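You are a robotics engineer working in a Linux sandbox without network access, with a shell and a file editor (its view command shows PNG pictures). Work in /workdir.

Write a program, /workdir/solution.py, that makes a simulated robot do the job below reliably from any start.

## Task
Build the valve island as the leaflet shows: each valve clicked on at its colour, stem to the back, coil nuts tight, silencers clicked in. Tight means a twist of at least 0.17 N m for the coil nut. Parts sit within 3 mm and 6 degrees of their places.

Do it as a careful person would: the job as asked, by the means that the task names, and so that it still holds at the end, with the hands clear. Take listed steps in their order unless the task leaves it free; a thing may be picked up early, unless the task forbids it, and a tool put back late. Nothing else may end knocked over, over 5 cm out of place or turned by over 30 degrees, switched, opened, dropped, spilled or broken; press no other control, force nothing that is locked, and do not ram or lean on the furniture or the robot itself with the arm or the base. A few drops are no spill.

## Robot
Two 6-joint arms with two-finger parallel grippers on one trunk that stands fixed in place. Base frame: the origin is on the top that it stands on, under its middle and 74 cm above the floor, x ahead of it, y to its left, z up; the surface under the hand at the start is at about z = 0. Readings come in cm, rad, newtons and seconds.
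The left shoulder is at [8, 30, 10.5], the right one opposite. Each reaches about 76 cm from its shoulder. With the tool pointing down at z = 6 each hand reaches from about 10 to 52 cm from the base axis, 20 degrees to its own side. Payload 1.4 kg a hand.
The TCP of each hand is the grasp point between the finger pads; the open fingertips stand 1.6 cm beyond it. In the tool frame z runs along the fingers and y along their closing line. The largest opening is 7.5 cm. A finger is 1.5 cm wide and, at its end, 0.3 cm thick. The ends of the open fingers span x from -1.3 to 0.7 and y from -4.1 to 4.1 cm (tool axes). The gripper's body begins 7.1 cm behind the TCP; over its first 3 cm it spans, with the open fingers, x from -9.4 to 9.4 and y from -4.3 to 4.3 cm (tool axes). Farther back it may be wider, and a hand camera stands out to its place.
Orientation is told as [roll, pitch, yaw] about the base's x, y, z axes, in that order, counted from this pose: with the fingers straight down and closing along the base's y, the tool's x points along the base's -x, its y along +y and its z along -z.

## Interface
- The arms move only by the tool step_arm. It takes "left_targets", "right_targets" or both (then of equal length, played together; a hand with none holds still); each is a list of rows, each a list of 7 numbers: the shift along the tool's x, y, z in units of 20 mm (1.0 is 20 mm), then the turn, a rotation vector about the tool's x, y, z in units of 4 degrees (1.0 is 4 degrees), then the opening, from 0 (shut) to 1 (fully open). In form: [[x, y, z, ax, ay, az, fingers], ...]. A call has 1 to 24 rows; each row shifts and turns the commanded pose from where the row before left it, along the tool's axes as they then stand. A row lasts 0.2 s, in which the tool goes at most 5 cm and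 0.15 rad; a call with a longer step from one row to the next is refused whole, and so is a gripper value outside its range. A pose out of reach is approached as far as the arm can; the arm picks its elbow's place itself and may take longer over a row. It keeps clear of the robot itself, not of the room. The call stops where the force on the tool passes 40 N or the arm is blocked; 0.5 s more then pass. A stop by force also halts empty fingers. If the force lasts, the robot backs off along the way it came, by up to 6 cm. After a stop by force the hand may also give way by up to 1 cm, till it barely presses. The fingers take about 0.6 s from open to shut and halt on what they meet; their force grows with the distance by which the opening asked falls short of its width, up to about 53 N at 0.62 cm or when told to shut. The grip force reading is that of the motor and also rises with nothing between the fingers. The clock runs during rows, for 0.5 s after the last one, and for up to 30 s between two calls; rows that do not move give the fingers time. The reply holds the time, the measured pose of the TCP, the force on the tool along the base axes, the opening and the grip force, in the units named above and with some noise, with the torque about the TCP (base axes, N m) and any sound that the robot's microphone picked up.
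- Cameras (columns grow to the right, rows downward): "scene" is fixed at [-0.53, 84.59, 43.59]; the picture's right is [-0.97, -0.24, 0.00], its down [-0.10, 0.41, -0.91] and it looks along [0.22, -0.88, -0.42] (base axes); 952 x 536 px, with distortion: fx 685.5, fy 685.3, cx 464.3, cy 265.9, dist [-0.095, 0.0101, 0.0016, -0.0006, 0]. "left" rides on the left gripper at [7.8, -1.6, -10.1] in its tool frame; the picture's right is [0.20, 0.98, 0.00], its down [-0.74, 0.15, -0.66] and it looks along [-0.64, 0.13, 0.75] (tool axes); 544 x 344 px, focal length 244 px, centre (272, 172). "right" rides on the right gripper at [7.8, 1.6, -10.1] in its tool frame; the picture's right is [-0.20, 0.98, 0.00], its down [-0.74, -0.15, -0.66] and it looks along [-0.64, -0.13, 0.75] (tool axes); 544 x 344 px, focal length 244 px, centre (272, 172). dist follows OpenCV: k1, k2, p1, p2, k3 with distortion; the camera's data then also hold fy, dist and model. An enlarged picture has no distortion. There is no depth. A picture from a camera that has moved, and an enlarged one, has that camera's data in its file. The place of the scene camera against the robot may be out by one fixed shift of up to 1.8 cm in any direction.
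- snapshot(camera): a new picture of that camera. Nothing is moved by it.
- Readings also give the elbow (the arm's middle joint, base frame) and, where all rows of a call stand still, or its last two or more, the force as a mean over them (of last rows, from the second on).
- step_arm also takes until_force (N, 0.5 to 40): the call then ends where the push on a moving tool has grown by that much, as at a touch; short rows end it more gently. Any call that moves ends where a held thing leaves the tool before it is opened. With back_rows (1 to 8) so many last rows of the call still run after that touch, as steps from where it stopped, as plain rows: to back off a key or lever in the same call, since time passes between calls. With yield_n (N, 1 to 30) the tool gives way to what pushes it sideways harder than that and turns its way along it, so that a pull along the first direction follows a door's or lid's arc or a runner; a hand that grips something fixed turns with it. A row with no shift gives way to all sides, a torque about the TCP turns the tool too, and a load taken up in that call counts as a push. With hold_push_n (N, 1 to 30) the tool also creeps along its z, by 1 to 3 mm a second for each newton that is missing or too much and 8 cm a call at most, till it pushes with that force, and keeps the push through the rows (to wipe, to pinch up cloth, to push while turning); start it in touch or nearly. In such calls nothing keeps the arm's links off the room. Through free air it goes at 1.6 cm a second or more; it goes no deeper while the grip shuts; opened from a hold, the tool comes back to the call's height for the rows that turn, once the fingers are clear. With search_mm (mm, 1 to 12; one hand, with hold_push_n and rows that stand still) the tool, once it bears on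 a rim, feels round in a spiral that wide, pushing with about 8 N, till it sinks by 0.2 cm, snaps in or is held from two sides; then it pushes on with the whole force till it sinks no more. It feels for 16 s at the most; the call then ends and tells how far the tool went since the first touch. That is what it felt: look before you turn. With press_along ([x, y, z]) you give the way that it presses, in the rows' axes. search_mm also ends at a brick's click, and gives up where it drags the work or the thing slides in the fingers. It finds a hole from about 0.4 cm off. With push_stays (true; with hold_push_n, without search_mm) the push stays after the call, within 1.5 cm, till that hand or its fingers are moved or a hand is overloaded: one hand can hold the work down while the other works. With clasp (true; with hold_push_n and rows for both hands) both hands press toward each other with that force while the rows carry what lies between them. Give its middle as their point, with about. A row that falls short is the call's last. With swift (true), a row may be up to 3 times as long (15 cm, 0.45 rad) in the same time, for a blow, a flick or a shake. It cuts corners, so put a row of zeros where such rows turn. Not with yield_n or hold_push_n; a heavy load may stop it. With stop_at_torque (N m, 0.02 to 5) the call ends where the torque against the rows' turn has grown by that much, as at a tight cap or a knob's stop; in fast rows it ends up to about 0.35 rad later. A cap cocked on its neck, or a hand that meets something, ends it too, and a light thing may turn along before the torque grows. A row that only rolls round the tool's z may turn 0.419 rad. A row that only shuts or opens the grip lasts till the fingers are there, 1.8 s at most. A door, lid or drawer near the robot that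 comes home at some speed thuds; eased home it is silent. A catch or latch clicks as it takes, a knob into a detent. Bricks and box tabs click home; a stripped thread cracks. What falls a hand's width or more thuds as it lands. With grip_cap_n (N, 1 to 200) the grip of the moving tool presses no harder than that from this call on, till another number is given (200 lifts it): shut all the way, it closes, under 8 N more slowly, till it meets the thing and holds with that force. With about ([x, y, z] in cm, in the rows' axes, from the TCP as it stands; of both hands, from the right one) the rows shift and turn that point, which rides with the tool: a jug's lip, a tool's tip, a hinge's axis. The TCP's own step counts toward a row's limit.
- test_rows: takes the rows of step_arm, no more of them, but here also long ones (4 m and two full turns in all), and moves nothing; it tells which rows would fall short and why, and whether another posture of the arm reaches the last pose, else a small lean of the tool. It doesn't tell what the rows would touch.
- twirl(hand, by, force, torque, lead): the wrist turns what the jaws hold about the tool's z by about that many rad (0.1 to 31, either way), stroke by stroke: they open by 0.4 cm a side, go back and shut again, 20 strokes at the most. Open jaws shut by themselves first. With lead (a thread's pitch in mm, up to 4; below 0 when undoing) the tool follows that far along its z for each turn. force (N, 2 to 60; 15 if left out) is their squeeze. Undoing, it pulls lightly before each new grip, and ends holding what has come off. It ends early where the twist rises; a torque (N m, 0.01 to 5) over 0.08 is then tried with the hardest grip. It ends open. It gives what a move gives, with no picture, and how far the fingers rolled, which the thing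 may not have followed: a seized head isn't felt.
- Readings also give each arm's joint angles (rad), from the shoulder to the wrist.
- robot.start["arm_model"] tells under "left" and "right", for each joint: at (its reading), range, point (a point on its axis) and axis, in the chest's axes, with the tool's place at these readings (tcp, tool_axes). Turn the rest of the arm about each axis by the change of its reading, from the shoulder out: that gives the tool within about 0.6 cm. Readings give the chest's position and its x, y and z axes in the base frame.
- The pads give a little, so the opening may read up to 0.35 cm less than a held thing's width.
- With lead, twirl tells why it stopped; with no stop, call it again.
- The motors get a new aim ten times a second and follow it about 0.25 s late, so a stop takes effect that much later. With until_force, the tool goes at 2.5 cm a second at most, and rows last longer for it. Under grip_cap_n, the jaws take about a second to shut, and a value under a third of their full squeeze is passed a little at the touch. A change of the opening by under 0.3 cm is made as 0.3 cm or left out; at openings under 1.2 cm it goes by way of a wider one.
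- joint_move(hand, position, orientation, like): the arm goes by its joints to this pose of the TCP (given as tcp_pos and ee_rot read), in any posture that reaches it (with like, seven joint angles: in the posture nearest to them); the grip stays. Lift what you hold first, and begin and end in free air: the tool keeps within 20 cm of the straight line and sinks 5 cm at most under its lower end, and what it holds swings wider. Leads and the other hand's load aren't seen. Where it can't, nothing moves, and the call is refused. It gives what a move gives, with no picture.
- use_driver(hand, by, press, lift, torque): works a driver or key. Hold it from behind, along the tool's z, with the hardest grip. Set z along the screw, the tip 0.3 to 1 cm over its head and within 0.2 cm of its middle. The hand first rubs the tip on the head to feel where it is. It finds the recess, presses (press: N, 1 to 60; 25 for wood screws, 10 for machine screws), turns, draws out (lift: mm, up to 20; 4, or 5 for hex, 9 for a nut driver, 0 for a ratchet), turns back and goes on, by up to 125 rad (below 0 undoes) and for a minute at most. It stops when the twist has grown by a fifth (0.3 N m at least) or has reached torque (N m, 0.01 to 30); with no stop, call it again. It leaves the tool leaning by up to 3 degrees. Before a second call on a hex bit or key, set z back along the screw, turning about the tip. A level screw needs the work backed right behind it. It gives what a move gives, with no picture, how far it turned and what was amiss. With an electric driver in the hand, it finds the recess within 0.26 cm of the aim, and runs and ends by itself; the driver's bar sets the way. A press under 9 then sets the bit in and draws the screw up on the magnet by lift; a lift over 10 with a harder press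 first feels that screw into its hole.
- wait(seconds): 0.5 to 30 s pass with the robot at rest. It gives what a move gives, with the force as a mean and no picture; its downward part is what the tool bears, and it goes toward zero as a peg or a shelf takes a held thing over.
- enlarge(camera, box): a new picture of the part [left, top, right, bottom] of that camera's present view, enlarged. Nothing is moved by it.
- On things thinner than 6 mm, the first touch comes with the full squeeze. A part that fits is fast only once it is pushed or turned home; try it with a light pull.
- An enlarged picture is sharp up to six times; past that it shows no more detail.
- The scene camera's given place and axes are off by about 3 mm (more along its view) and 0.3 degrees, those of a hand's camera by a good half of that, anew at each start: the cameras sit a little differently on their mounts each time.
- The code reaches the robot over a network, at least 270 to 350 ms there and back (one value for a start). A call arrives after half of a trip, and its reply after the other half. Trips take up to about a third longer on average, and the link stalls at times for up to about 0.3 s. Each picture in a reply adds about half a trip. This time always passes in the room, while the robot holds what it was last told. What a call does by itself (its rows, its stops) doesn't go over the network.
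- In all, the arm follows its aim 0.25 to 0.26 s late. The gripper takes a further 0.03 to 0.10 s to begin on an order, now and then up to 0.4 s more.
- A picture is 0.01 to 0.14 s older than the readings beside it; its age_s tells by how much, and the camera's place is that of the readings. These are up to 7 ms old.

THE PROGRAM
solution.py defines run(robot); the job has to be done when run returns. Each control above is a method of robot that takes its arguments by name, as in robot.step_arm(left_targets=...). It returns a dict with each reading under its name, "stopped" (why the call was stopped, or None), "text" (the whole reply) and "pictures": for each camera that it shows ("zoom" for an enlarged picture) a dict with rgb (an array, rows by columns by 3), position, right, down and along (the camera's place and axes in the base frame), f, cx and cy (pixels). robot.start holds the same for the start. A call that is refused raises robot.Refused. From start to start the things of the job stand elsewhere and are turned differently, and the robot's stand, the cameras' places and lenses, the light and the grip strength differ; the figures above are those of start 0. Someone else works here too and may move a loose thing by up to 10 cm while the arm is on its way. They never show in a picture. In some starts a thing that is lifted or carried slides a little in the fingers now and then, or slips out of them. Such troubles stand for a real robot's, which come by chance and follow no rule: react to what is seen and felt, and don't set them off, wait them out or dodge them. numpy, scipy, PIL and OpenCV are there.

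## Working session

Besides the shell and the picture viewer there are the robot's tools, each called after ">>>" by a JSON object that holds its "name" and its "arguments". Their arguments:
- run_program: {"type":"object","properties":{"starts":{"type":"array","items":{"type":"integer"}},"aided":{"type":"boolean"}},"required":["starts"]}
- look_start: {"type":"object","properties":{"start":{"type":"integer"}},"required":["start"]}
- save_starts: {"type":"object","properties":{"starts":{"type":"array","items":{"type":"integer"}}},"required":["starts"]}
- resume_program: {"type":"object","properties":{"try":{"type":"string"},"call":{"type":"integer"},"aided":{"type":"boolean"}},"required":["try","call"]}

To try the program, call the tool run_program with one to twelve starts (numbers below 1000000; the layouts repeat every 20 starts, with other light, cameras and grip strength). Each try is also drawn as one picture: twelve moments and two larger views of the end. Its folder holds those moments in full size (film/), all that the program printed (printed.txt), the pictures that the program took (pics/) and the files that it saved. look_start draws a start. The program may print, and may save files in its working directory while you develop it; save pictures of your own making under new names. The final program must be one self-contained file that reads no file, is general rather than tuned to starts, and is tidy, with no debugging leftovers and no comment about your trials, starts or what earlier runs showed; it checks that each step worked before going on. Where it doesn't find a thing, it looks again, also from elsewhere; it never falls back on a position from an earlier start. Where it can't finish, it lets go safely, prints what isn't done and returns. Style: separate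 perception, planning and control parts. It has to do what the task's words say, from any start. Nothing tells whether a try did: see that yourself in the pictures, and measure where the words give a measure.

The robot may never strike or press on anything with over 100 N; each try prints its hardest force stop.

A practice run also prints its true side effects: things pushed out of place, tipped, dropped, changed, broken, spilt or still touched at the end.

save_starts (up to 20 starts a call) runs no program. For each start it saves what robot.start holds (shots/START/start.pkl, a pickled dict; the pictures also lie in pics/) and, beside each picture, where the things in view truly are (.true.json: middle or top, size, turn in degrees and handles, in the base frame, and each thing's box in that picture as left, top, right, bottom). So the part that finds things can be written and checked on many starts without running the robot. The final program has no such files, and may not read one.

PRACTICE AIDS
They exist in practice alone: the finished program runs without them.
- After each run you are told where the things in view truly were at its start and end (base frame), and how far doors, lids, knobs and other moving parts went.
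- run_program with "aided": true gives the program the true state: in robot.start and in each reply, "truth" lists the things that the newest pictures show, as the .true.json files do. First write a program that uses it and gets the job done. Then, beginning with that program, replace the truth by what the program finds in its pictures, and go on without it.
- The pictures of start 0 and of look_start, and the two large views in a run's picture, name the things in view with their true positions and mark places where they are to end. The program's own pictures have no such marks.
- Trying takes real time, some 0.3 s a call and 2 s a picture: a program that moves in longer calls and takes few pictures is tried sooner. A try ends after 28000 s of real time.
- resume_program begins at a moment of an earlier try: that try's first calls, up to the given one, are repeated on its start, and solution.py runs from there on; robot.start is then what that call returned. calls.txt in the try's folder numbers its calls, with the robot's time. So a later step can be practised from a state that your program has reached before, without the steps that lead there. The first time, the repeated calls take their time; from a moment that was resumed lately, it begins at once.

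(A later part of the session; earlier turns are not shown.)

>>> {"name": "run_program", "arguments": {"starts": [169,170,171,172,173,174,175,176,177,178,179,180], "aided": false}}

```text
start 169: the program ran to its end; ended at 1955 s after 856 calls; force stops 0; side effects: none; picture: runs/065_start169/film.png
truly, at the start (base frame, cm): black gasket middle [48.2, 8.8, 1.6], turned -90.0 degrees; black gasket middle [48.2, 2.8, 1.6], turned -90.0 degrees; solenoid coil middle [23.2, -22.2, 1.4], turned -114.0 degrees; black gasket middle [48.2, -3.2, 1.6], turned -90.0 degrees; solenoid coil middle [28.8, -21.6, 1.4], turned -100.0 degrees; red valve middle [40.6, -5.2, 1.6], turned 167.0 degrees; coil nut middle [15.4, 16.1, 0.7], turned -77.0 degrees; yellow valve middle [38.4, 13.8, 1.6], turned 97.0 degrees; coil nut middle [24.3, 23.6, 0.7], turned -73.0 degrees; blue valve middle [41.5, 3.9, 1.6], turned -55.0 degrees; coil nut middle [40.1, 27.5, 0.7], turned -48.0 degrees; silencer middle [48.2, -9.2, 2.9], turned -90.0 degrees; silencer middle [43.5, -14.8, 0.9], turned -130.0 degrees; valve ball middle [43.7, 36.0, 2.1], turned -90.0 degrees; valve ball middle [43.7, 40.4, 2.1], turned -90.0 degrees; red gasket middle [43.7, 45.4, 1.6], turned -90.0 degrees
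truly, at the end (base frame, cm): black gasket middle [29.2, 3.6, 2.8], turned -90.0 degrees; solenoid coil middle [30.2, 3.6, 7.4], turned -92.0 degrees; black gasket middle [29.2, -2.2, 2.8], turned -91.0 degrees; solenoid coil middle [30.2, -2.3, 7.4], turned -90.0 degrees; black gasket middle [29.2, -8.0, 2.8], turned -91.0 degrees; solenoid coil middle [30.2, -8.1, 7.4], turned -91.0 degrees; red valve middle [29.2, 3.6, 6.4], turned -91.0 degrees; coil nut middle [30.2, -8.0, 9.4], turned -70.0 degrees; yellow valve middle [29.2, -2.2, 6.4], turned -91.0 degrees; coil nut middle [30.2, -2.2, 9.5], turned -74.0 degrees; blue valve middle [29.2, -8.0, 6.4], turned -91.0 degrees; coil nut middle [30.3, 3.6, 9.5], turned 25.0 degrees; silencer middle [29.2, -13.0, 3.7], turned -41.0 degrees; silencer middle [29.2, 8.6, 3.7], turned -97.0 degrees; baffle nut middle [25.7, -52.0, 9.4], turned -90.0 degrees; filter bowl middle [25.7, -52.0, 8.2], turned -90.0 degrees
Setback: the silencer is not where it was
The valve island is built.

start 170: the program ran to its end; ended at 1961 s after 855 calls; force stops 0; side effects: none; picture: runs/065_start170/film.png
truly, at the start (base frame, cm): black gasket middle [43.2, 18.8, 1.6], turned -90.0 degrees; solenoid coil middle [11.4, -9.3, 1.4], turned -30.0 degrees; black gasket middle [43.2, 12.8, 1.6], turned -90.0 degrees; solenoid coil middle [30.1, -11.6, 1.4], turned 71.0 degrees; black gasket middle [43.2, 6.8, 1.6], turned -90.0 degrees; solenoid coil middle [36.2, -5.1, 1.4], turned 145.0 degrees; red valve middle [33.1, 7.1, 1.6], turned 32.0 degrees; coil nut middle [17.2, 10.6, 0.7], turned 7.0 degrees; yellow valve middle [26.0, 27.3, 3.4], turned -64.0 degrees; coil nut middle [36.5, 22.5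, 0.7], turned -172.0 degrees; blue valve middle [34.2, 15.8, 3.4], turned -81.0 degrees; coil nut middle [34.6, 29.4, 0.7], turned 117.0 degrees; silencer middle [43.2, 0.8, 2.9], turned -90.0 degrees; silencer middle [37.6, -14.6, 0.9], turned -110.0 degrees; new element middle [20.7, -29.0, 1.7], turned -90.0 degrees; filter bowl middle [20.7, -42.0, 8.2], turned -90.0 degrees
truly, at the end (base frame, cm): solenoid coil middle [25.1, 2.0, 7.4], turned -92.0 degrees; solenoid coil middle [25.2, 7.7, 7.4], turned -91.0 degrees; solenoid coil middle [25.2, 13.5, 7.4], turned -91.0 degrees; red valve middle [24.2, 13.6, 6.4], turned -91.0 degrees; coil nut middle [25.2, 2.0, 9.4], turned 93.0 degrees; yellow valve middle [24.2, 7.8, 6.4], turned -91.0 degrees; coil nut middle [25.2, 7.8, 9.4], turned 118.0 degrees; blue valve middle [24.2, 2.0, 6.4], turned -91.0 degrees; coil nut middle [25.2, 13.6, 9.4], turned 153.0 degrees; silencer middle [24.2, 18.6, 3.7], turned -147.0 degrees; silencer middle [24.2, -3.0, 3.7], turned -40.0 degrees; baffle nut middle [20.7, -42.0, 9.4], turned -90.0 degrees; filter bowl middle [20.7, -42.0, 8.2], turned -90.0 degrees; bowl guard middle [20.7, -42.0, 7.7], turned -90.0 degrees; clogged element middle [20.7, -42.0, 6.9], turned -90.0 degrees; swirl ring middle [20.7, -42.0, 4.8], turned -90.0 degrees
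Setback: the gasket has moved
Setback: the red valve is not where it was
The valve island is built.

start 171: the program ran to its end; ended at 2282 s after 977 calls; force stops 0; side effects: none; picture: runs/065_start171/film.png
truly, at the start (base frame, cm): black gasket middle [38.2, 8.8, 1.6], turned -90.0 degrees; solenoid coil middle [5.7, -14.1, 1.4], turned 161.0 degrees; black gasket middle [38.2, 2.8, 1.6], turned -90.0 degrees; solenoid coil middle [36.7, -24.1, 1.4], turned 107.0 degrees; black gasket middle [38.2, -3.2, 1.6], turned -90.0 degrees; solenoid coil middle [24.0, -21.1, 1.4], turned -95.0 degrees; red valve middle [30.3, -6.4, 1.6], turned 97.0 degrees; coil nut middle [22.9, 15.1, 0.7], turned 178.0 degrees; yellow valve middle [29.7, 10.4, 1.6], turned 100.0 degrees; coil nut middle [12.2, 9.9, 0.7], turned 90.0 degrees; blue valve middle [28.9, 1.6, 3.4], turned -73.0 degrees; coil nut middle [27.4, 22.1, 0.7], turned 48.0 degrees; silencer middle [41.8, -8.0, 0.9], turned -79.0 degrees; silencer middle [33.0, -18.7, 0.9], turned 6.0 degrees; valve ball middle [33.7, 36.0, 2.1], turned -90.0 degrees; valve ball middle [33.7, 40.4, 2.1], turned -90.0 degrees
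truly, at the end (base frame, cm): black gasket middle [19.2, -2.2, 2.8], turned -90.0 degrees; solenoid coil middle [20.2, 3.6, 7.4], turned -91.0 degrees; black gasket middle [19.2, -8.0, 2.8], turned -90.0 degrees; solenoid coil middle [20.2, -2.3, 7.4], turned -90.0 degrees; black gasket middle [19.2, 3.6, 2.8], turned -91.0 degrees; solenoid coil middle [20.2, -8.0, 7.4], turned -91.0 degrees; red valve middle [19.2, 3.6, 6.4], turned -91.0 degrees; coil nut middle [20.2, -8.0, 9.4], turned 8.0 degrees; yellow valve middle [19.2, -2.2, 6.4], turned -91.0 degrees; coil nut middle [20.2, -2.2, 9.5], turned -59.0 degrees; blue valve middle [19.2, -8.0, 6.4], turned -91.0 degrees; coil nut middle [20.2, 3.6, 9.4], turned 73.0 degrees; silencer middle [19.2, -13.0, 3.7], turned -66.0 degrees; silencer middle [19.2, 8.6, 3.7], turned 33.0 degrees; filter bowl middle [15.7, -52.0, 8.2], turned -90.0 degrees; bowl guard middle [15.7, -52.0, 7.7], turned -90.0 degrees
The valve island is built.

start 172: the program ran to its end; ended at 2119 s after 908 calls; force stops 0; side effects: none; picture: runs/065_start172/film.png
truly, at the start (base frame, cm): black gasket middle [48.2, 8.8, 1.6], turned -90.0 degrees; solenoid coil middle [13.7, -13.8, 1.4], turned 102.0 degrees; black gasket middle [48.2, 2.8, 1.6], turned -90.0 degrees; solenoid coil middle [38.4, -16.2, 1.4], turned -39.0 degrees; black gasket middle [48.3, -3.1, 1.6], turned -92.0 degrees; solenoid coil middle [31.9, -21.5, 1.4], turned -108.0 degrees; red valve middle [37.2, -7.8, 1.6], turned -144.0 degrees; coil nut middle [13.4, 23.1, 0.7], turned -106.0 degrees; yellow valve middle [34.5, 13.2, 3.4], turned -71.0 degrees; coil nut middle [35.7, 21.0, 0.7], turned -80.0 degrees; blue valve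 middle [38.3, 2.3, 1.6], turned 50.0 degrees; coil nut middle [45.3, 18.5, 0.7], turned -14.0 degrees; silencer middle [48.2, -9.2, 2.9], turned -90.0 degrees; silencer middle [48.2, -14.2, 2.9], turned -90.0 degrees; valve ball middle [43.7, 36.0, 2.1], turned -90.0 degrees; valve ball middle [43.7, 40.4, 2.1], turned -90.0 degrees
truly, at the end (base frame, cm): black gasket middle [29.2, 3.6, 2.8], turned -91.0 degrees; solenoid coil middle [30.2, 3.6, 7.4], turned -91.0 degrees; black gasket middle [29.2, -2.2, 2.8], turned -91.0 degrees; solenoid coil middle [30.2, -2.2, 7.4], turned -91.0 degrees; solenoid coil middle [30.1, -8.0, 7.4], turned -90.0 degrees; red valve middle [29.2, 3.6, 6.4], turned -91.0 degrees; coil nut middle [30.1, -8.0, 9.5], turned 64.0 degrees; yellow valve middle [29.2, -2.2, 6.4], turned -91.0 degrees; coil nut middle [30.2, 3.6, 9.5], turned 171.0 degrees; blue valve middle [29.2, -8.0, 6.4], turned -91.0 degrees; coil nut middle [30.2, -2.2, 9.5], turned 63.0 degrees; silencer middle [29.2, 8.6, 3.7], turned -40.0 degrees; silencer middle [29.2, -13.0, 3.7], turned -30.0 degrees; baffle nut middle [25.7, -52.0, 9.4], turned -90.0 degrees; filter bowl middle [25.7, -52.0, 8.2], turned -90.0 degrees; bowl guard middle [25.7, -52.0, 7.7], turned -90.0 degrees
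Setback: the left hand does not get to its place
Setback: the gasket cannot be mounted from its grip
Setback: the right arm was stopped: stopped in row 12 (right hand): the held thing left the tool; the commanded pose is now the measured one
The valve island is built.

start 173: the program ran to its end; ended at 2164 s after 982 calls; force stops 0; side effects: none; picture: runs/065_start173/film.png
truly, at the start (base frame, cm): black gasket middle [48.2, 8.8, 1.6], turned -90.0 degrees; solenoid coil middle [34.4, -20.9, 1.4], turned -83.0 degrees; black gasket middle [48.2, 2.8, 1.6], turned -90.0 degrees; solenoid coil middle [26.2, -20.2, 1.4], turned 73.0 degrees; black gasket middle [48.2, -3.2, 1.6], turned -90.0 degrees; solenoid coil middle [42.7, -18.8, 1.4], turned 166.0 degrees; red valve middle [35.3, -9.6, 1.6], turned 118.0 degrees; coil nut middle [22.1, 18.5, 0.7], turned -160.0 degrees; yellow valve middle [40.0, 14.6, 3.4], turned -113.0 degrees; coil nut middle [23.3, 10.6, 0.7], turned -27.0 degrees; blue valve middle [38.9, 5.3, 1.6], turned -105.0 degrees; coil nut middle [46.4, 20.8, 0.7], turned 136.0 degrees; silencer middle [51.9, -12.0, 0.9], turned -92.0 degrees; silencer middle [48.2, -14.2, 2.9], turned -90.0 degrees; valve ball middle [43.7, 36.0, 2.1], turned -90.0 degrees; valve ball middle [43.7, 40.4, 2.1], turned -90.0 degrees
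truly, at the end (base frame, cm): black gasket middle [29.2, -2.2, 2.8], turned -90.0 degrees; solenoid coil middle [30.2, -8.1, 7.4], turned -90.0 degrees; black gasket middle [29.2, 3.6, 2.8], turned -90.0 degrees; solenoid coil middle [30.2, 3.6, 7.4], turned -92.0 degrees; black gasket middle [29.2, -8.0, 2.8], turned -90.0 degrees; solenoid coil middle [30.2, -2.2, 7.4], turned -90.0 degrees; red valve middle [29.2, 3.6, 6.4], turned -91.0 degrees; coil nut middle [30.2, -2.2, 9.5], turned -119.0 degrees; yellow valve middle [29.2, -2.2, 6.4], turned -91.0 degrees; coil nut middle [30.2, -8.0, 9.5], turned -177.0 degrees; blue valve middle [29.2, -8.0, 6.4], turned -91.0 degrees; coil nut middle [30.2, 3.6, 9.5], turned 50.0 degrees; silencer middle [29.2, 8.6, 3.7], turned -18.0 degrees; silencer middle [29.2, -13.0, 3.7], turned 86.0 degrees; baffle nut middle [25.7, -52.0, 9.4], turned -90.0 degrees; filter bowl middle [25.7, -52.0, 8.2], turned -90.0 degrees
Setback: the right arm was stopped: stopped in row 5 (right hand): the held thing left the tool; the commanded pose is now the measured one
The valve island is built.

start 174: the program ran to its end; ended at 2083 s after 914 calls; force stops 0; side effects: none; picture: runs/065_start174/film.png
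truly, at the start (base frame, cm): black gasket middle [48.2, 23.8, 1.6], turned -90.0 degrees; solenoid coil middle [12.9, 2.0, 1.4], turned -112.0 degrees; black gasket middle [48.4, 17.7, 1.6], turned -90.0 degrees; solenoid coil middle [38.9, -7.8, 1.4], turned 59.0 degrees; black gasket middle [48.2, 11.8, 1.6], turned -90.0 degrees; solenoid coil middle [33.2, -3.0, 1.4], turned -118.0 degrees; red valve middle [41.1, 7.4, 1.6], turned -59.0 degrees; yellow valve middle [32.5, 32.0, 3.4], turned -72.0 degrees; coil nut middle [20.7, 34.6, 0.7], turned 166.0 degrees; blue valve middle [37.8, 17.7, 1.6], turned 173.0 degrees; coil nut middle [46.8, 36.0, 0.7], turned -121.0 degrees; silencer middle [48.2, 5.8, 2.9], turned -90.0 degrees; silencer middle [43.4, 1.3, 0.9], turned 55.0 degrees; air filter leaflet middle [52.6, -39.0, 13.3], turned -90.0 degrees; baffle nut middle [25.7, -37.0, 9.4], turned -90.0 degrees; filter bowl middle [25.7, -37.0, 8.2], turned -90.0 degrees
truly, at the end (base frame, cm): black gasket middle [29.2, 18.6, 2.8], turned -91.0 degrees; solenoid coil middle [30.2, 18.6, 7.4], turned -91.0 degrees; black gasket middle [29.2, 7.0, 2.8], turned -91.0 degrees; solenoid coil middle [30.2, 12.8, 7.4], turned -91.0 degrees; black gasket middle [29.2, 12.8, 2.8], turned -91.0 degrees; solenoid coil middle [30.2, 7.0, 7.4], turned -91.0 degrees; red valve middle [29.2, 18.6, 6.4], turned -91.0 degrees; coil nut middle [30.2, 7.0, 9.5], turned -143.0 degrees; yellow valve middle [29.2, 12.8, 6.4], turned -91.0 degrees; coil nut middle [30.2, 12.8, 9.5], turned 96.0 degrees; blue valve middle [29.2, 7.0, 6.4], turned -91.0 degrees; coil nut middle [30.2, 18.6, 9.5], turned -114.0 degrees; silencer middle [29.2, 23.6, 3.7], turned -150.0 degrees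; silencer middle [29.2, 2.0, 3.7], turned -38.0 degrees; bowl guard middle [25.7, -37.0, 7.7], turned -90.0 degrees; scrap tray middle [26.7, -53.5, 1.5], turned -90.0 degrees
Setback: the right hand does not get to its place
The valve island is built.

start 175: the program ran to its end; ended at 2044 s after 899 calls; force stops 0; side effects: none; picture: runs/065_start175/film.png
truly, at the start (base frame, cm): black gasket middle [48.2, 18.8, 1.6], turned -90.0 degrees; solenoid coil middle [37.1, -0.4, 1.4], turned 12.0 degrees; black gasket middle [48.2, 12.8, 1.6], turned -90.0 degrees; solenoid coil middle [22.9, -7.1, 1.4], turned 79.0 degrees; black gasket middle [48.2, 6.8, 1.6], turned -90.0 degrees; solenoid coil middle [42.6, -4.2, 1.4], turned 165.0 degrees; red valve middle [37.8, 4.7, 3.4], turned -89.0 degrees; coil nut middle [25.6, 36.6, 0.7], turned 89.0 degrees; yellow valve middle [40.8, 25.9, 3.4], turned -103.0 degrees; coil nut middle [30.9, 31.2, 0.7], turned 59.0 degrees; blue valve middle [37.4, 15.9, 1.6], turned -85.0 degrees; coil nut middle [51.8, 36.3, 0.7], turned -156.0 degrees; silencer middle [48.2, 0.8, 2.9], turned -90.0 degrees; silencer middle [48.2, -4.2, 2.9], turned -90.0 degrees; air filter leaflet middle [52.6, -44.0, 13.3], turned -90.0 degrees; filter bowl middle [25.7, -42.0, 8.2], turned -90.0 degrees
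truly, at the end (base frame, cm): black gasket middle [29.2, 13.6, 2.8], turned -90.0 degrees; solenoid coil middle [30.3, 7.8, 7.4], turned -91.0 degrees; black gasket middle [29.2, 7.8, 2.8], turned -90.0 degrees; solenoid coil middle [30.2, 2.0, 7.4], turned -91.0 degrees; black gasket middle [29.2, 2.0, 2.8], turned -91.0 degrees; solenoid coil middle [30.2, 13.7, 7.4], turned -90.0 degrees; red valve middle [29.2, 13.6, 6.4], turned -91.0 degrees; coil nut middle [30.2, 13.6, 9.5], turned 28.0 degrees; yellow valve middle [29.2, 7.8, 6.4], turned -91.0 degrees; coil nut middle [30.3, 7.8, 9.5], turned -65.0 degrees; blue valve middle [29.2, 2.0, 6.4], turned -91.0 degrees; coil nut middle [30.2, 2.0, 9.4], turned -82.0 degrees; silencer middle [29.2, 18.6, 3.7], turned 110.0 degrees; silencer middle [29.2, -3.0, 3.7], turned -30.0 degrees; baffle nut middle [25.7, -42.0, 9.4], turned -90.0 degrees; filter bowl middle [25.7, -42.0, 8.2], turned -90.0 degrees
Setback: the coil is not where it was
The valve island is built.

start 176: the program ran to its end; ended at 2020 s after 864 calls; force stops 0; side effects: none; picture: runs/065_start176/film.png
truly, at the start (base frame, cm): black gasket middle [48.2, 18.8, 1.6], turned -90.0 degrees; solenoid coil middle [18.1, -9.2, 1.4], turned -173.0 degrees; black gasket middle [48.2, 12.8, 1.6], turned -90.0 degrees; solenoid coil middle [31.2, -10.6, 1.4], turned 11.0 degrees; black gasket middle [48.2, 6.8, 1.6], turned -90.0 degrees; solenoid coil middle [40.3, -1.2, 1.4], turned -23.0 degrees; red valve middle [37.4, 7.0, 1.6], turned 33.0 degrees; coil nut middle [27.4, 27.4, 0.7], turned 75.0 degrees; yellow valve middle [37.5, 20.4, 3.4], turned -84.0 degrees; coil nut middle [22.2, 19.2, 0.7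], turned -92.0 degrees; blue valve middle [39.8, 13.5, 3.4], turned -89.0 degrees; coil nut middle [39.4, 25.2, 0.7], turned 80.0 degrees; silencer middle [54.0, 2.8, 0.9], turned 4.0 degrees; silencer middle [50.2, -11.4, 0.9], turned 47.0 degrees; new element middle [25.7, -29.0, 1.7], turned -90.0 degrees; air filter leaflet middle [52.6, -44.0, 13.3], turned -90.0 degrees
truly, at the end (base frame, cm): black gasket middle [29.2, 13.6, 2.8], turned -90.0 degrees; solenoid coil middle [30.2, 7.8, 7.4], turned -91.0 degrees; black gasket middle [29.2, 2.0, 2.8], turned -91.0 degrees; solenoid coil middle [30.2, 2.0, 7.4], turned -90.0 degrees; solenoid coil middle [30.2, 13.6, 7.4], turned -91.0 degrees; red valve middle [29.2, 13.6, 6.4], turned -91.0 degrees; coil nut middle [30.2, 13.6, 9.5], turned 46.0 degrees; yellow valve middle [29.2, 7.8, 6.4], turned -91.0 degrees; coil nut middle [30.2, 2.0, 9.4], turned 49.0 degrees; blue valve middle [29.2, 2.0, 6.4], turned -91.0 degrees; coil nut middle [30.2, 7.8, 9.5], turned 27.0 degrees; silencer middle [29.2, 18.6, 3.7], turned -75.0 degrees; silencer middle [29.2, -3.0, 3.7], turned -31.0 degrees; baffle nut middle [25.7, -42.0, 9.4], turned -90.0 degrees; filter bowl middle [25.7, -42.0, 8.2], turned -90.0 degrees; bowl guard middle [25.7, -42.0, 7.7], turned -90.0 degrees
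Setback: the silencer has moved
The valve island is built.

start 177: the program ran to its end; ended at 2089 s after 925 calls; force stops 0; side effects: none; picture: runs/065_start177/film.png
truly, at the start (base frame, cm): black gasket middle [43.2, 13.8, 1.6], turned -90.0 degrees; solenoid coil middle [30.2, -19.6, 1.4], turned 27.0 degrees; black gasket middle [43.2, 7.8, 1.6], turned -90.0 degrees; solenoid coil middle [29.6, -25.4, 1.4], turned 66.0 degrees; black gasket middle [43.2, 1.8, 1.6], turned -90.0 degrees; solenoid coil middle [23.6, -19.1, 1.4], turned 31.0 degrees; red valve middle [32.2, 0.9, 1.6], turned 121.0 degrees; coil nut middle [18.3, 10.4, 0.7], turned 52.0 degrees; yellow valve middle [33.3, 20.7, 1.6], turned 28.0 degrees; coil nut middle [14.2, 22.1, 0.7], turned 54.0 degrees; blue valve middle [30.8, 13.5, 3.4], turned -92.0 degrees; coil nut middle [23.5, 26.3, 0.7], turned -124.0 degrees; silencer middle [38.8, -6.4, 0.9], turned -111.0 degrees; silencer middle [42.2, -13.4, 0.9], turned -115.0 degrees; valve ball middle [38.7, 41.0, 2.1], turned -90.0 degrees; new element middle [20.7, -34.0, 1.7], turned -90.0 degrees
truly, at the end (base frame, cm): black gasket middle [24.2, 8.6, 2.8], turned -90.0 degrees; solenoid coil middle [25.2, -3.1, 7.4], turned -90.0 degrees; black gasket middle [24.2, -3.0, 2.8], turned -90.0 degrees; solenoid coil middle [25.3, 8.6, 7.4], turned -91.0 degrees; solenoid coil middle [25.2, 2.8, 7.4], turned -90.0 degrees; red valve middle [24.2, 8.6, 6.4], turned -91.0 degrees; coil nut middle [25.2, 2.8, 9.4], turned -178.0 degrees; coil nut middle [25.2, -3.0, 9.4], turned 80.0 degrees; blue valve middle [24.2, -3.0, 6.4], turned -91.0 degrees; coil nut middle [25.3, 8.6, 9.5], turned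 -78.0 degrees; silencer middle [24.2, -8.0, 3.7], turned -49.0 degrees; silencer middle [24.2, 13.6, 3.7], turned 72.0 degrees; baffle nut middle [20.7, -47.0, 9.4], turned -90.0 degrees; filter bowl middle [20.7, -47.0, 8.2], turned -90.0 degrees; bowl guard middle [20.7, -47.0, 7.7], turned -90.0 degrees; clogged element middle [20.7, -47.0, 6.9], turned -90.0 degrees
Setback: the gasket cannot be mounted from its grip
The valve island is built.

start 178: the program ran to its end; ended at 2181 s after 972 calls; force stops 0; side effects: none; picture: runs/065_start178/film.png
truly, at the start (base frame, cm): black gasket middle [43.2, 18.8, 1.6], turned -90.0 degrees; solenoid coil middle [22.6, -14.9, 1.4], turned -174.0 degrees; black gasket middle [43.2, 12.8, 1.6], turned -90.0 degrees; solenoid coil middle [21.7, -9.0, 1.4], turned 164.0 degrees; black gasket middle [43.2, 6.8, 1.6], turned -90.0 degrees; solenoid coil middle [29.1, -9.8, 1.4], turned -65.0 degrees; red valve middle [32.0, 3.6, 1.6], turned 58.0 degrees; coil nut middle [14.6, 26.8, 0.7], turned -61.0 degrees; yellow valve middle [32.9, 23.0, 1.6], turned 1.0 degrees; coil nut middle [39.2, 32.3, 0.7], turned -136.0 degrees; blue valve middle [33.8, 13.1, 1.6], turned -173.0 degrees; coil nut middle [25.9, 34.0, 0.7], turned 172.0 degrees; silencer middle [43.2, 0.8, 2.9], turned -90.0 degrees; silencer middle [29.6, -16.7, 0.9], turned -66.0 degrees; new element middle [20.7, -29.0, 1.7], turned -90.0 degrees; baffle nut middle [20.7, -42.0, 9.4], turned -90.0 degrees
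truly, at the end (base frame, cm): black gasket middle [24.2, 2.0, 2.8], turned -90.0 degrees; solenoid coil middle [25.2, 2.0, 7.4], turned -91.0 degrees; solenoid coil middle [25.2, 13.6, 7.4], turned -91.0 degrees; black gasket middle [24.2, 7.8, 2.8], turned -90.0 degrees; solenoid coil middle [25.2, 7.8, 7.4], turned -91.0 degrees; red valve middle [24.2, 13.6, 6.4], turned -91.0 degrees; coil nut middle [25.2, 2.0, 9.4], turned -95.0 degrees; yellow valve middle [24.2, 7.8, 6.4], turned -91.0 degrees; coil nut middle [25.2, 7.8, 9.5], turned 139.0 degrees; blue valve middle [24.2, 2.0, 6.4], turned -91.0 degrees; coil nut middle [25.2, 13.6, 9.4], turned 74.0 degrees; silencer middle [24.2, -3.0, 3.7], turned -46.0 degrees; baffle nut middle [20.7, -42.0, 9.4], turned -90.0 degrees; filter bowl middle [20.7, -42.0, 8.2], turned -90.0 degrees; bowl guard middle [20.7, -42.0, 7.7], turned -90.0 degrees; clogged element middle [20.7, -42.0, 6.9], turned -90.0 degrees
Setback: the left arm was stopped: stopped in row 6 (left hand): the held thing left the tool; the commanded pose is now the measured one
The valve island is built.

start 179: the program ran to its end; ended at 2086 s after 889 calls; force stops 0; side effects: none; picture: runs/065_start179/film.png
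truly, at the start (base frame, cm): black gasket middle [48.2, 8.8, 1.6], turned -90.0 degrees; solenoid coil middle [15.0, -16.9, 1.4], turned 118.0 degrees; black gasket middle [48.2, 2.8, 1.6], turned -90.0 degrees; solenoid coil middle [35.8, -22.7, 1.4], turned -105.0 degrees; black gasket middle [48.2, -3.2, 1.6], turned -90.0 degrees; solenoid coil middle [35.8, -14.8, 1.4], turned 89.0 degrees; red valve middle [37.6, -3.2, 1.6], turned -77.0 degrees; coil nut middle [9.4, 9.8, 0.7], turned 141.0 degrees; yellow valve middle [31.3, 18.5, 1.6], turned -120.0 degrees; coil nut middle [44.7, 25.6, 0.7], turned 164.0 degrees; blue valve middle [39.6, 5.1, 3.4], turned -72.0 degrees; coil nut middle [38.5, 19.1, 0.7], turned 86.0 degrees; silencer middle [43.5, -11.2, 0.9], turned -133.0 degrees; silencer middle [48.2, -14.2, 2.9], turned -90.0 degrees; valve ball middle [43.7, 36.0, 2.1], turned -90.0 degrees; valve ball middle [43.7, 40.4, 2.1], turned -90.0 degrees
truly, at the end (base frame, cm): black gasket middle [29.2, -8.0, 2.8], turned -90.0 degrees; solenoid coil middle [30.2, -2.2, 7.4], turned -91.0 degrees; black gasket middle [29.2, 3.6, 2.8], turned -90.0 degrees; solenoid coil middle [30.2, -8.0, 7.4], turned -91.0 degrees; black gasket middle [29.2, -2.2, 2.8], turned -90.0 degrees; solenoid coil middle [30.2, 3.6, 7.4], turned -91.0 degrees; red valve middle [29.2, 3.6, 6.4], turned -91.0 degrees; coil nut middle [30.2, -2.2, 9.5], turned -161.0 degrees; yellow valve middle [29.2, -2.2, 6.4], turned -91.0 degrees; coil nut middle [30.2, 3.6, 9.5], turned 67.0 degrees; blue valve middle [29.2, -8.0, 6.4], turned -91.0 degrees; coil nut middle [30.2, -8.0, 9.4], turned -134.0 degrees; silencer middle [29.2, 8.6, 3.7], turned 169.0 degrees; silencer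 middle [29.2, -13.0, 3.7], turned 82.0 degrees; filter bowl middle [25.7, -52.0, 8.2], turned -90.0 degrees; bowl guard middle [25.7, -52.0, 7.7], turned -90.0 degrees
Setback: the red valve is not where it was
The valve island is built.

start 180: the program ran to its end; ended at 1975 s after 843 calls; force stops 0; side effects: none; picture: runs/065_start180/film.png
truly, at the start (base frame, cm): black gasket middle [43.2, 23.8, 1.6], turned -90.0 degrees; solenoid coil middle [15.9, -12.4, 1.4], turned -139.0 degrees; black gasket middle [43.2, 17.8, 1.6], turned -90.0 degrees; solenoid coil middle [15.8, -4.1, 1.4], turned 40.0 degrees; black gasket middle [43.2, 11.8, 1.6], turned -90.0 degrees; solenoid coil middle [29.4, -5.6, 1.4], turned -143.0 degrees; red valve middle [33.6, 9.7, 1.6], turned -39.0 degrees; coil nut middle [17.9, 30.4, 0.7], turned 109.0 degrees; yellow valve middle [32.9, 33.0, 3.4], turned -93.0 degrees; coil nut middle [13.6, 20.4, 0.7], turned -145.0 degrees; blue valve middle [32.9, 25.1, 1.6], turned 129.0 degrees; coil nut middle [31.5, 40.2, 0.7], turned -71.0 degrees; silencer middle [43.2, 5.8, 2.9], turned -90.0 degrees; silencer middle [43.2, 0.8, 2.9], turned -90.0 degrees; bowl guard middle [20.7, -37.0, 7.7], turned -90.0 degrees; new element middle [20.7, -24.0, 1.7], turned -90.0 degrees
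truly, at the end (base frame, cm): black gasket middle [24.2, 7.0, 2.8], turned -90.0 degrees; solenoid coil middle [25.2, 18.5, 7.4], turned -92.0 degrees; solenoid coil middle [25.2, 7.0, 7.4], turned -92.0 degrees; black gasket middle [24.2, 12.8, 2.8], turned -90.0 degrees; solenoid coil middle [25.2, 12.8, 7.4], turned -91.0 degrees; red valve middle [24.2, 18.6, 6.4], turned -91.0 degrees; coil nut middle [25.2, 7.0, 9.4], turned 46.0 degrees; yellow valve middle [24.2, 12.8, 6.4], turned -91.0 degrees; coil nut middle [25.2, 12.8, 9.5], turned -150.0 degrees; blue valve middle [24.2, 7.0, 6.4], turned -91.0 degrees; coil nut middle [25.2, 18.6, 9.4], turned 0.0 degrees; silencer middle [24.2, 23.6, 3.7], turned -141.0 degrees; silencer middle [24.2, 2.0, 3.7], turned 93.0 degrees; filter bowl middle [20.7, -37.0, 8.2], turned -90.0 degrees; bowl guard middle [20.7, -37.0, 7.7], turned -90.0 degrees; swirl ring middle [20.7, -37.0, 4.8], turned -90.0 degrees
The valve island is built.
```

View /workdir/runs/065_start178/film.png

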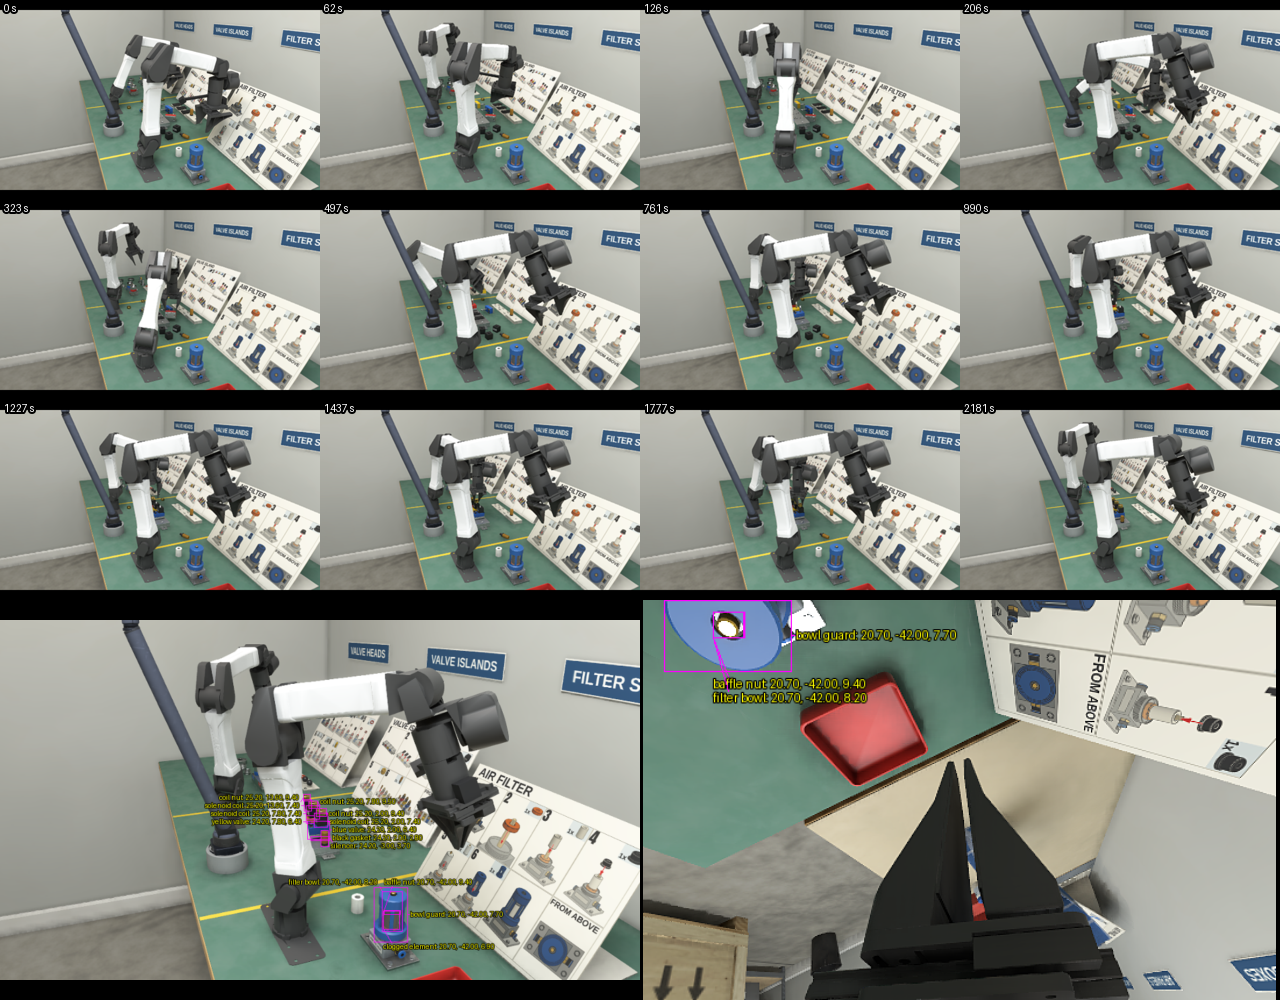

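```bash
cd /workdir; ls runs/065_start178 runs/065_start178/film; python - <<'E'
import glob,cv2,numpy as np
ims=[]
for d in sorted(glob.glob('/workdir/runs/065_*')):
    fs=sorted(glob.glob(d+'/pics/*.png'))
    fs=[f for f in fs if 'zoom' not in f]
    im=cv2.resize(cv2.imread(fs[-1]),(544,344));cv2.putText(im,d[-3:],(5,25),0,0.8,(0,0,255),2);ims.append(im)
cv2.imwrite('/workdir/v/a.png',np.vstack([np.hstack(ims[i:i+3]) for i in range(0,12,3)]))
E
```

```text
runs/065_start178:
calls.txt
film
film.png
pics
printed.txt
solution.py

runs/065_start178/film:
00_0s.png
01_62s.png
02_126s.png
03_206s.png
04_323s.png
05_497s.png
06_761s.png
07_990s.png
08_1227s.png
09_1437s.png
10_1777s.png
11_2181s.png
```

View /workdir/v/a.png

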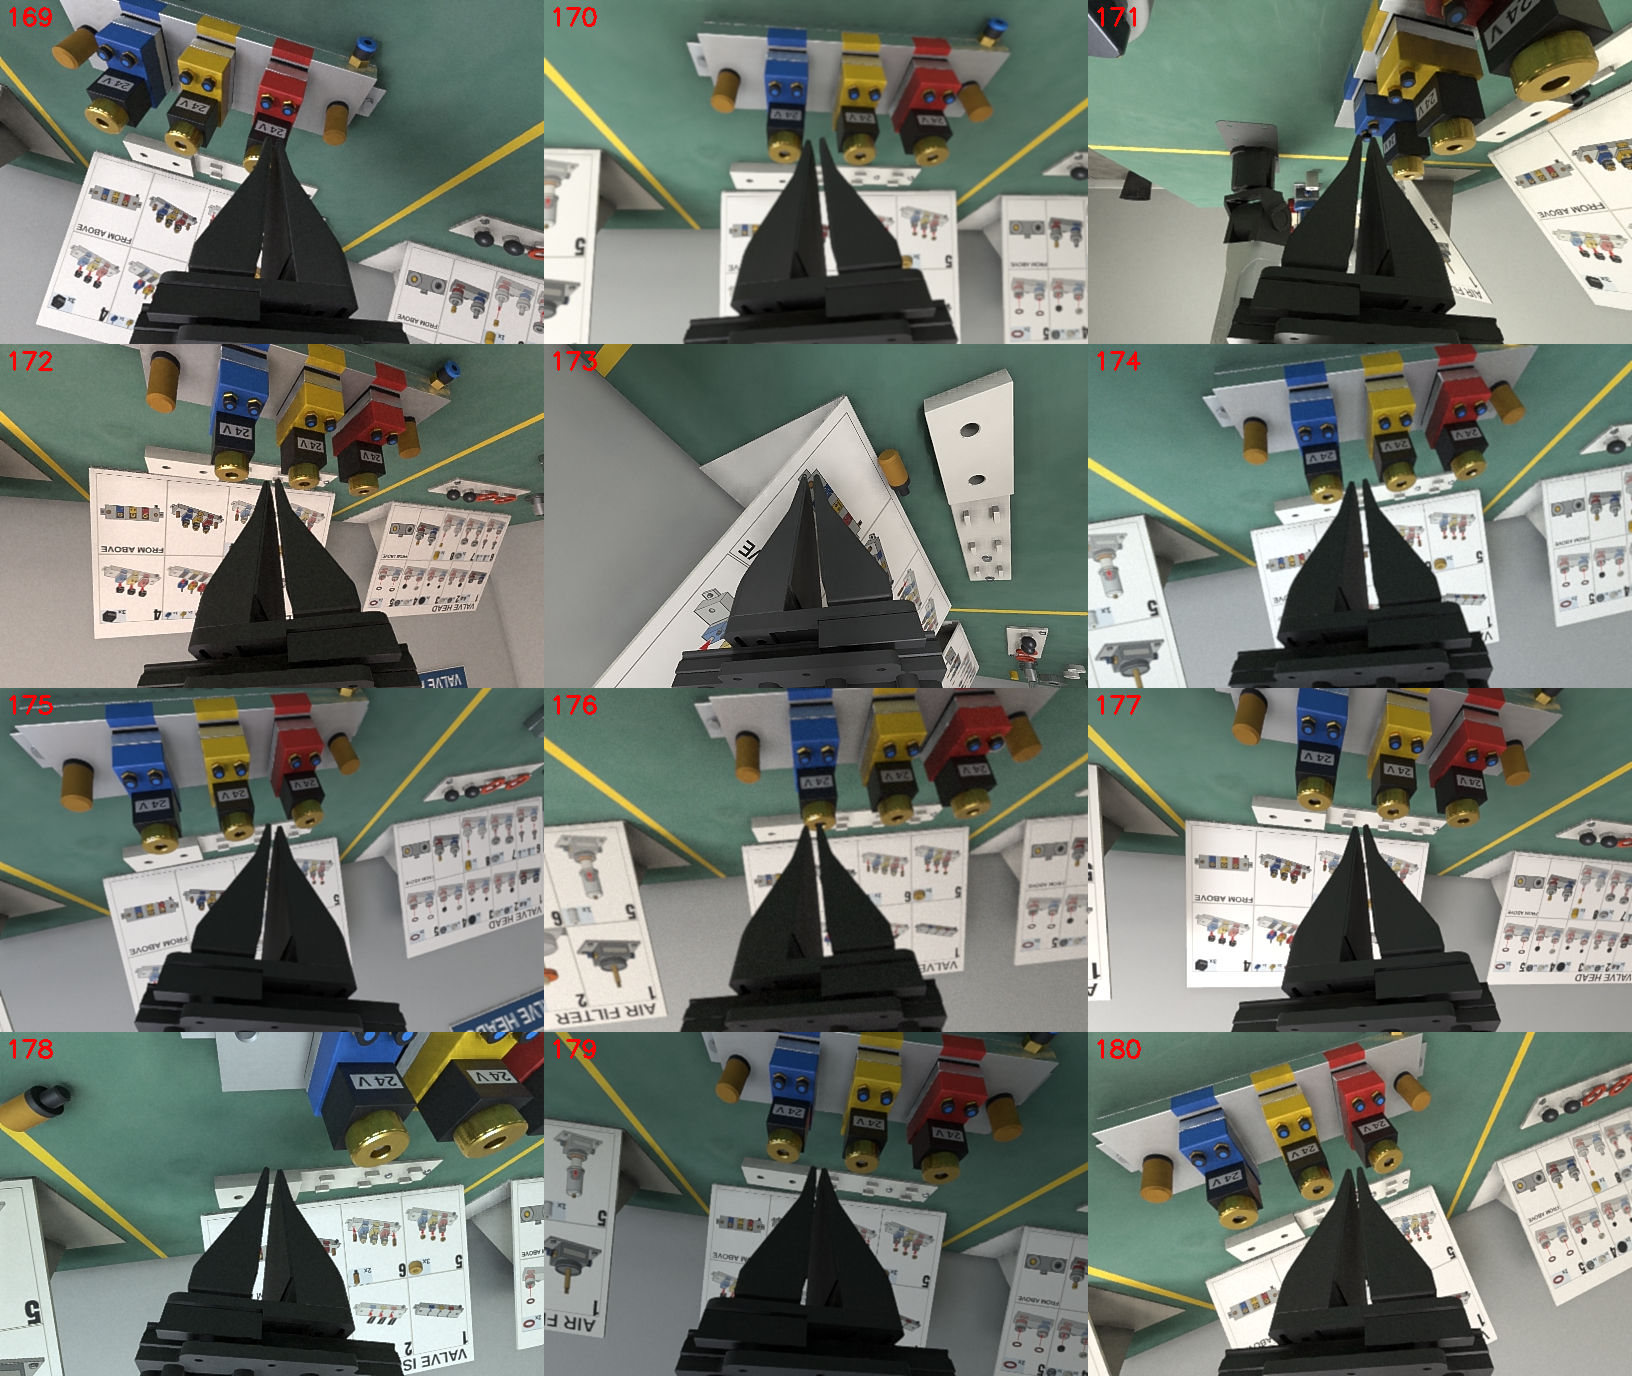

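```bash
cd /workdir; for s in 173 178; do ls runs/065_start$s/pics/*.png | wc -l; ls runs/065_start$s/pics/*.png | tail -3; grep -c "snapshot\|enlarge" runs/065_start$s/calls.txt; grep -n "snapshot\|enlarge" runs/065_start$s/calls.txt | tail -3 | cut -c1-140; done; python - <<'E'
import glob,cv2,numpy as np
fs=sorted(glob.glob('/workdir/runs/065_start178/pics/*.png'))[-9:]
ims=[]
for f in fs:
    im=cv2.resize(cv2.imread(f),(480,320));cv2.putText(im,f.split('/')[-1],(5,25),0,0.7,(0,0,255),2);ims.append(im)
cv2.imwrite('/workdir/v/a.png',np.vstack([np.hstack(ims[i:i+3]) for i in range(0,9,3)]))
E
```

```text
144
runs/065_start173/pics/992_right.png
runs/065_start173/pics/995_right.png
runs/065_start173/pics/999_zoom.png
141
959:959 2112.2 s enlarge
972:972 2134.9 s enlarge
980:980 2157.7 s snapshot
141
runs/065_start178/pics/983_zoom.png
runs/065_start178/pics/985_zoom.png
runs/065_start178/pics/996_zoom.png
138
956:956 2148.2 s enlarge
965:965 2164.6 s enlarge
970:970 2174.9 s snapshot
```

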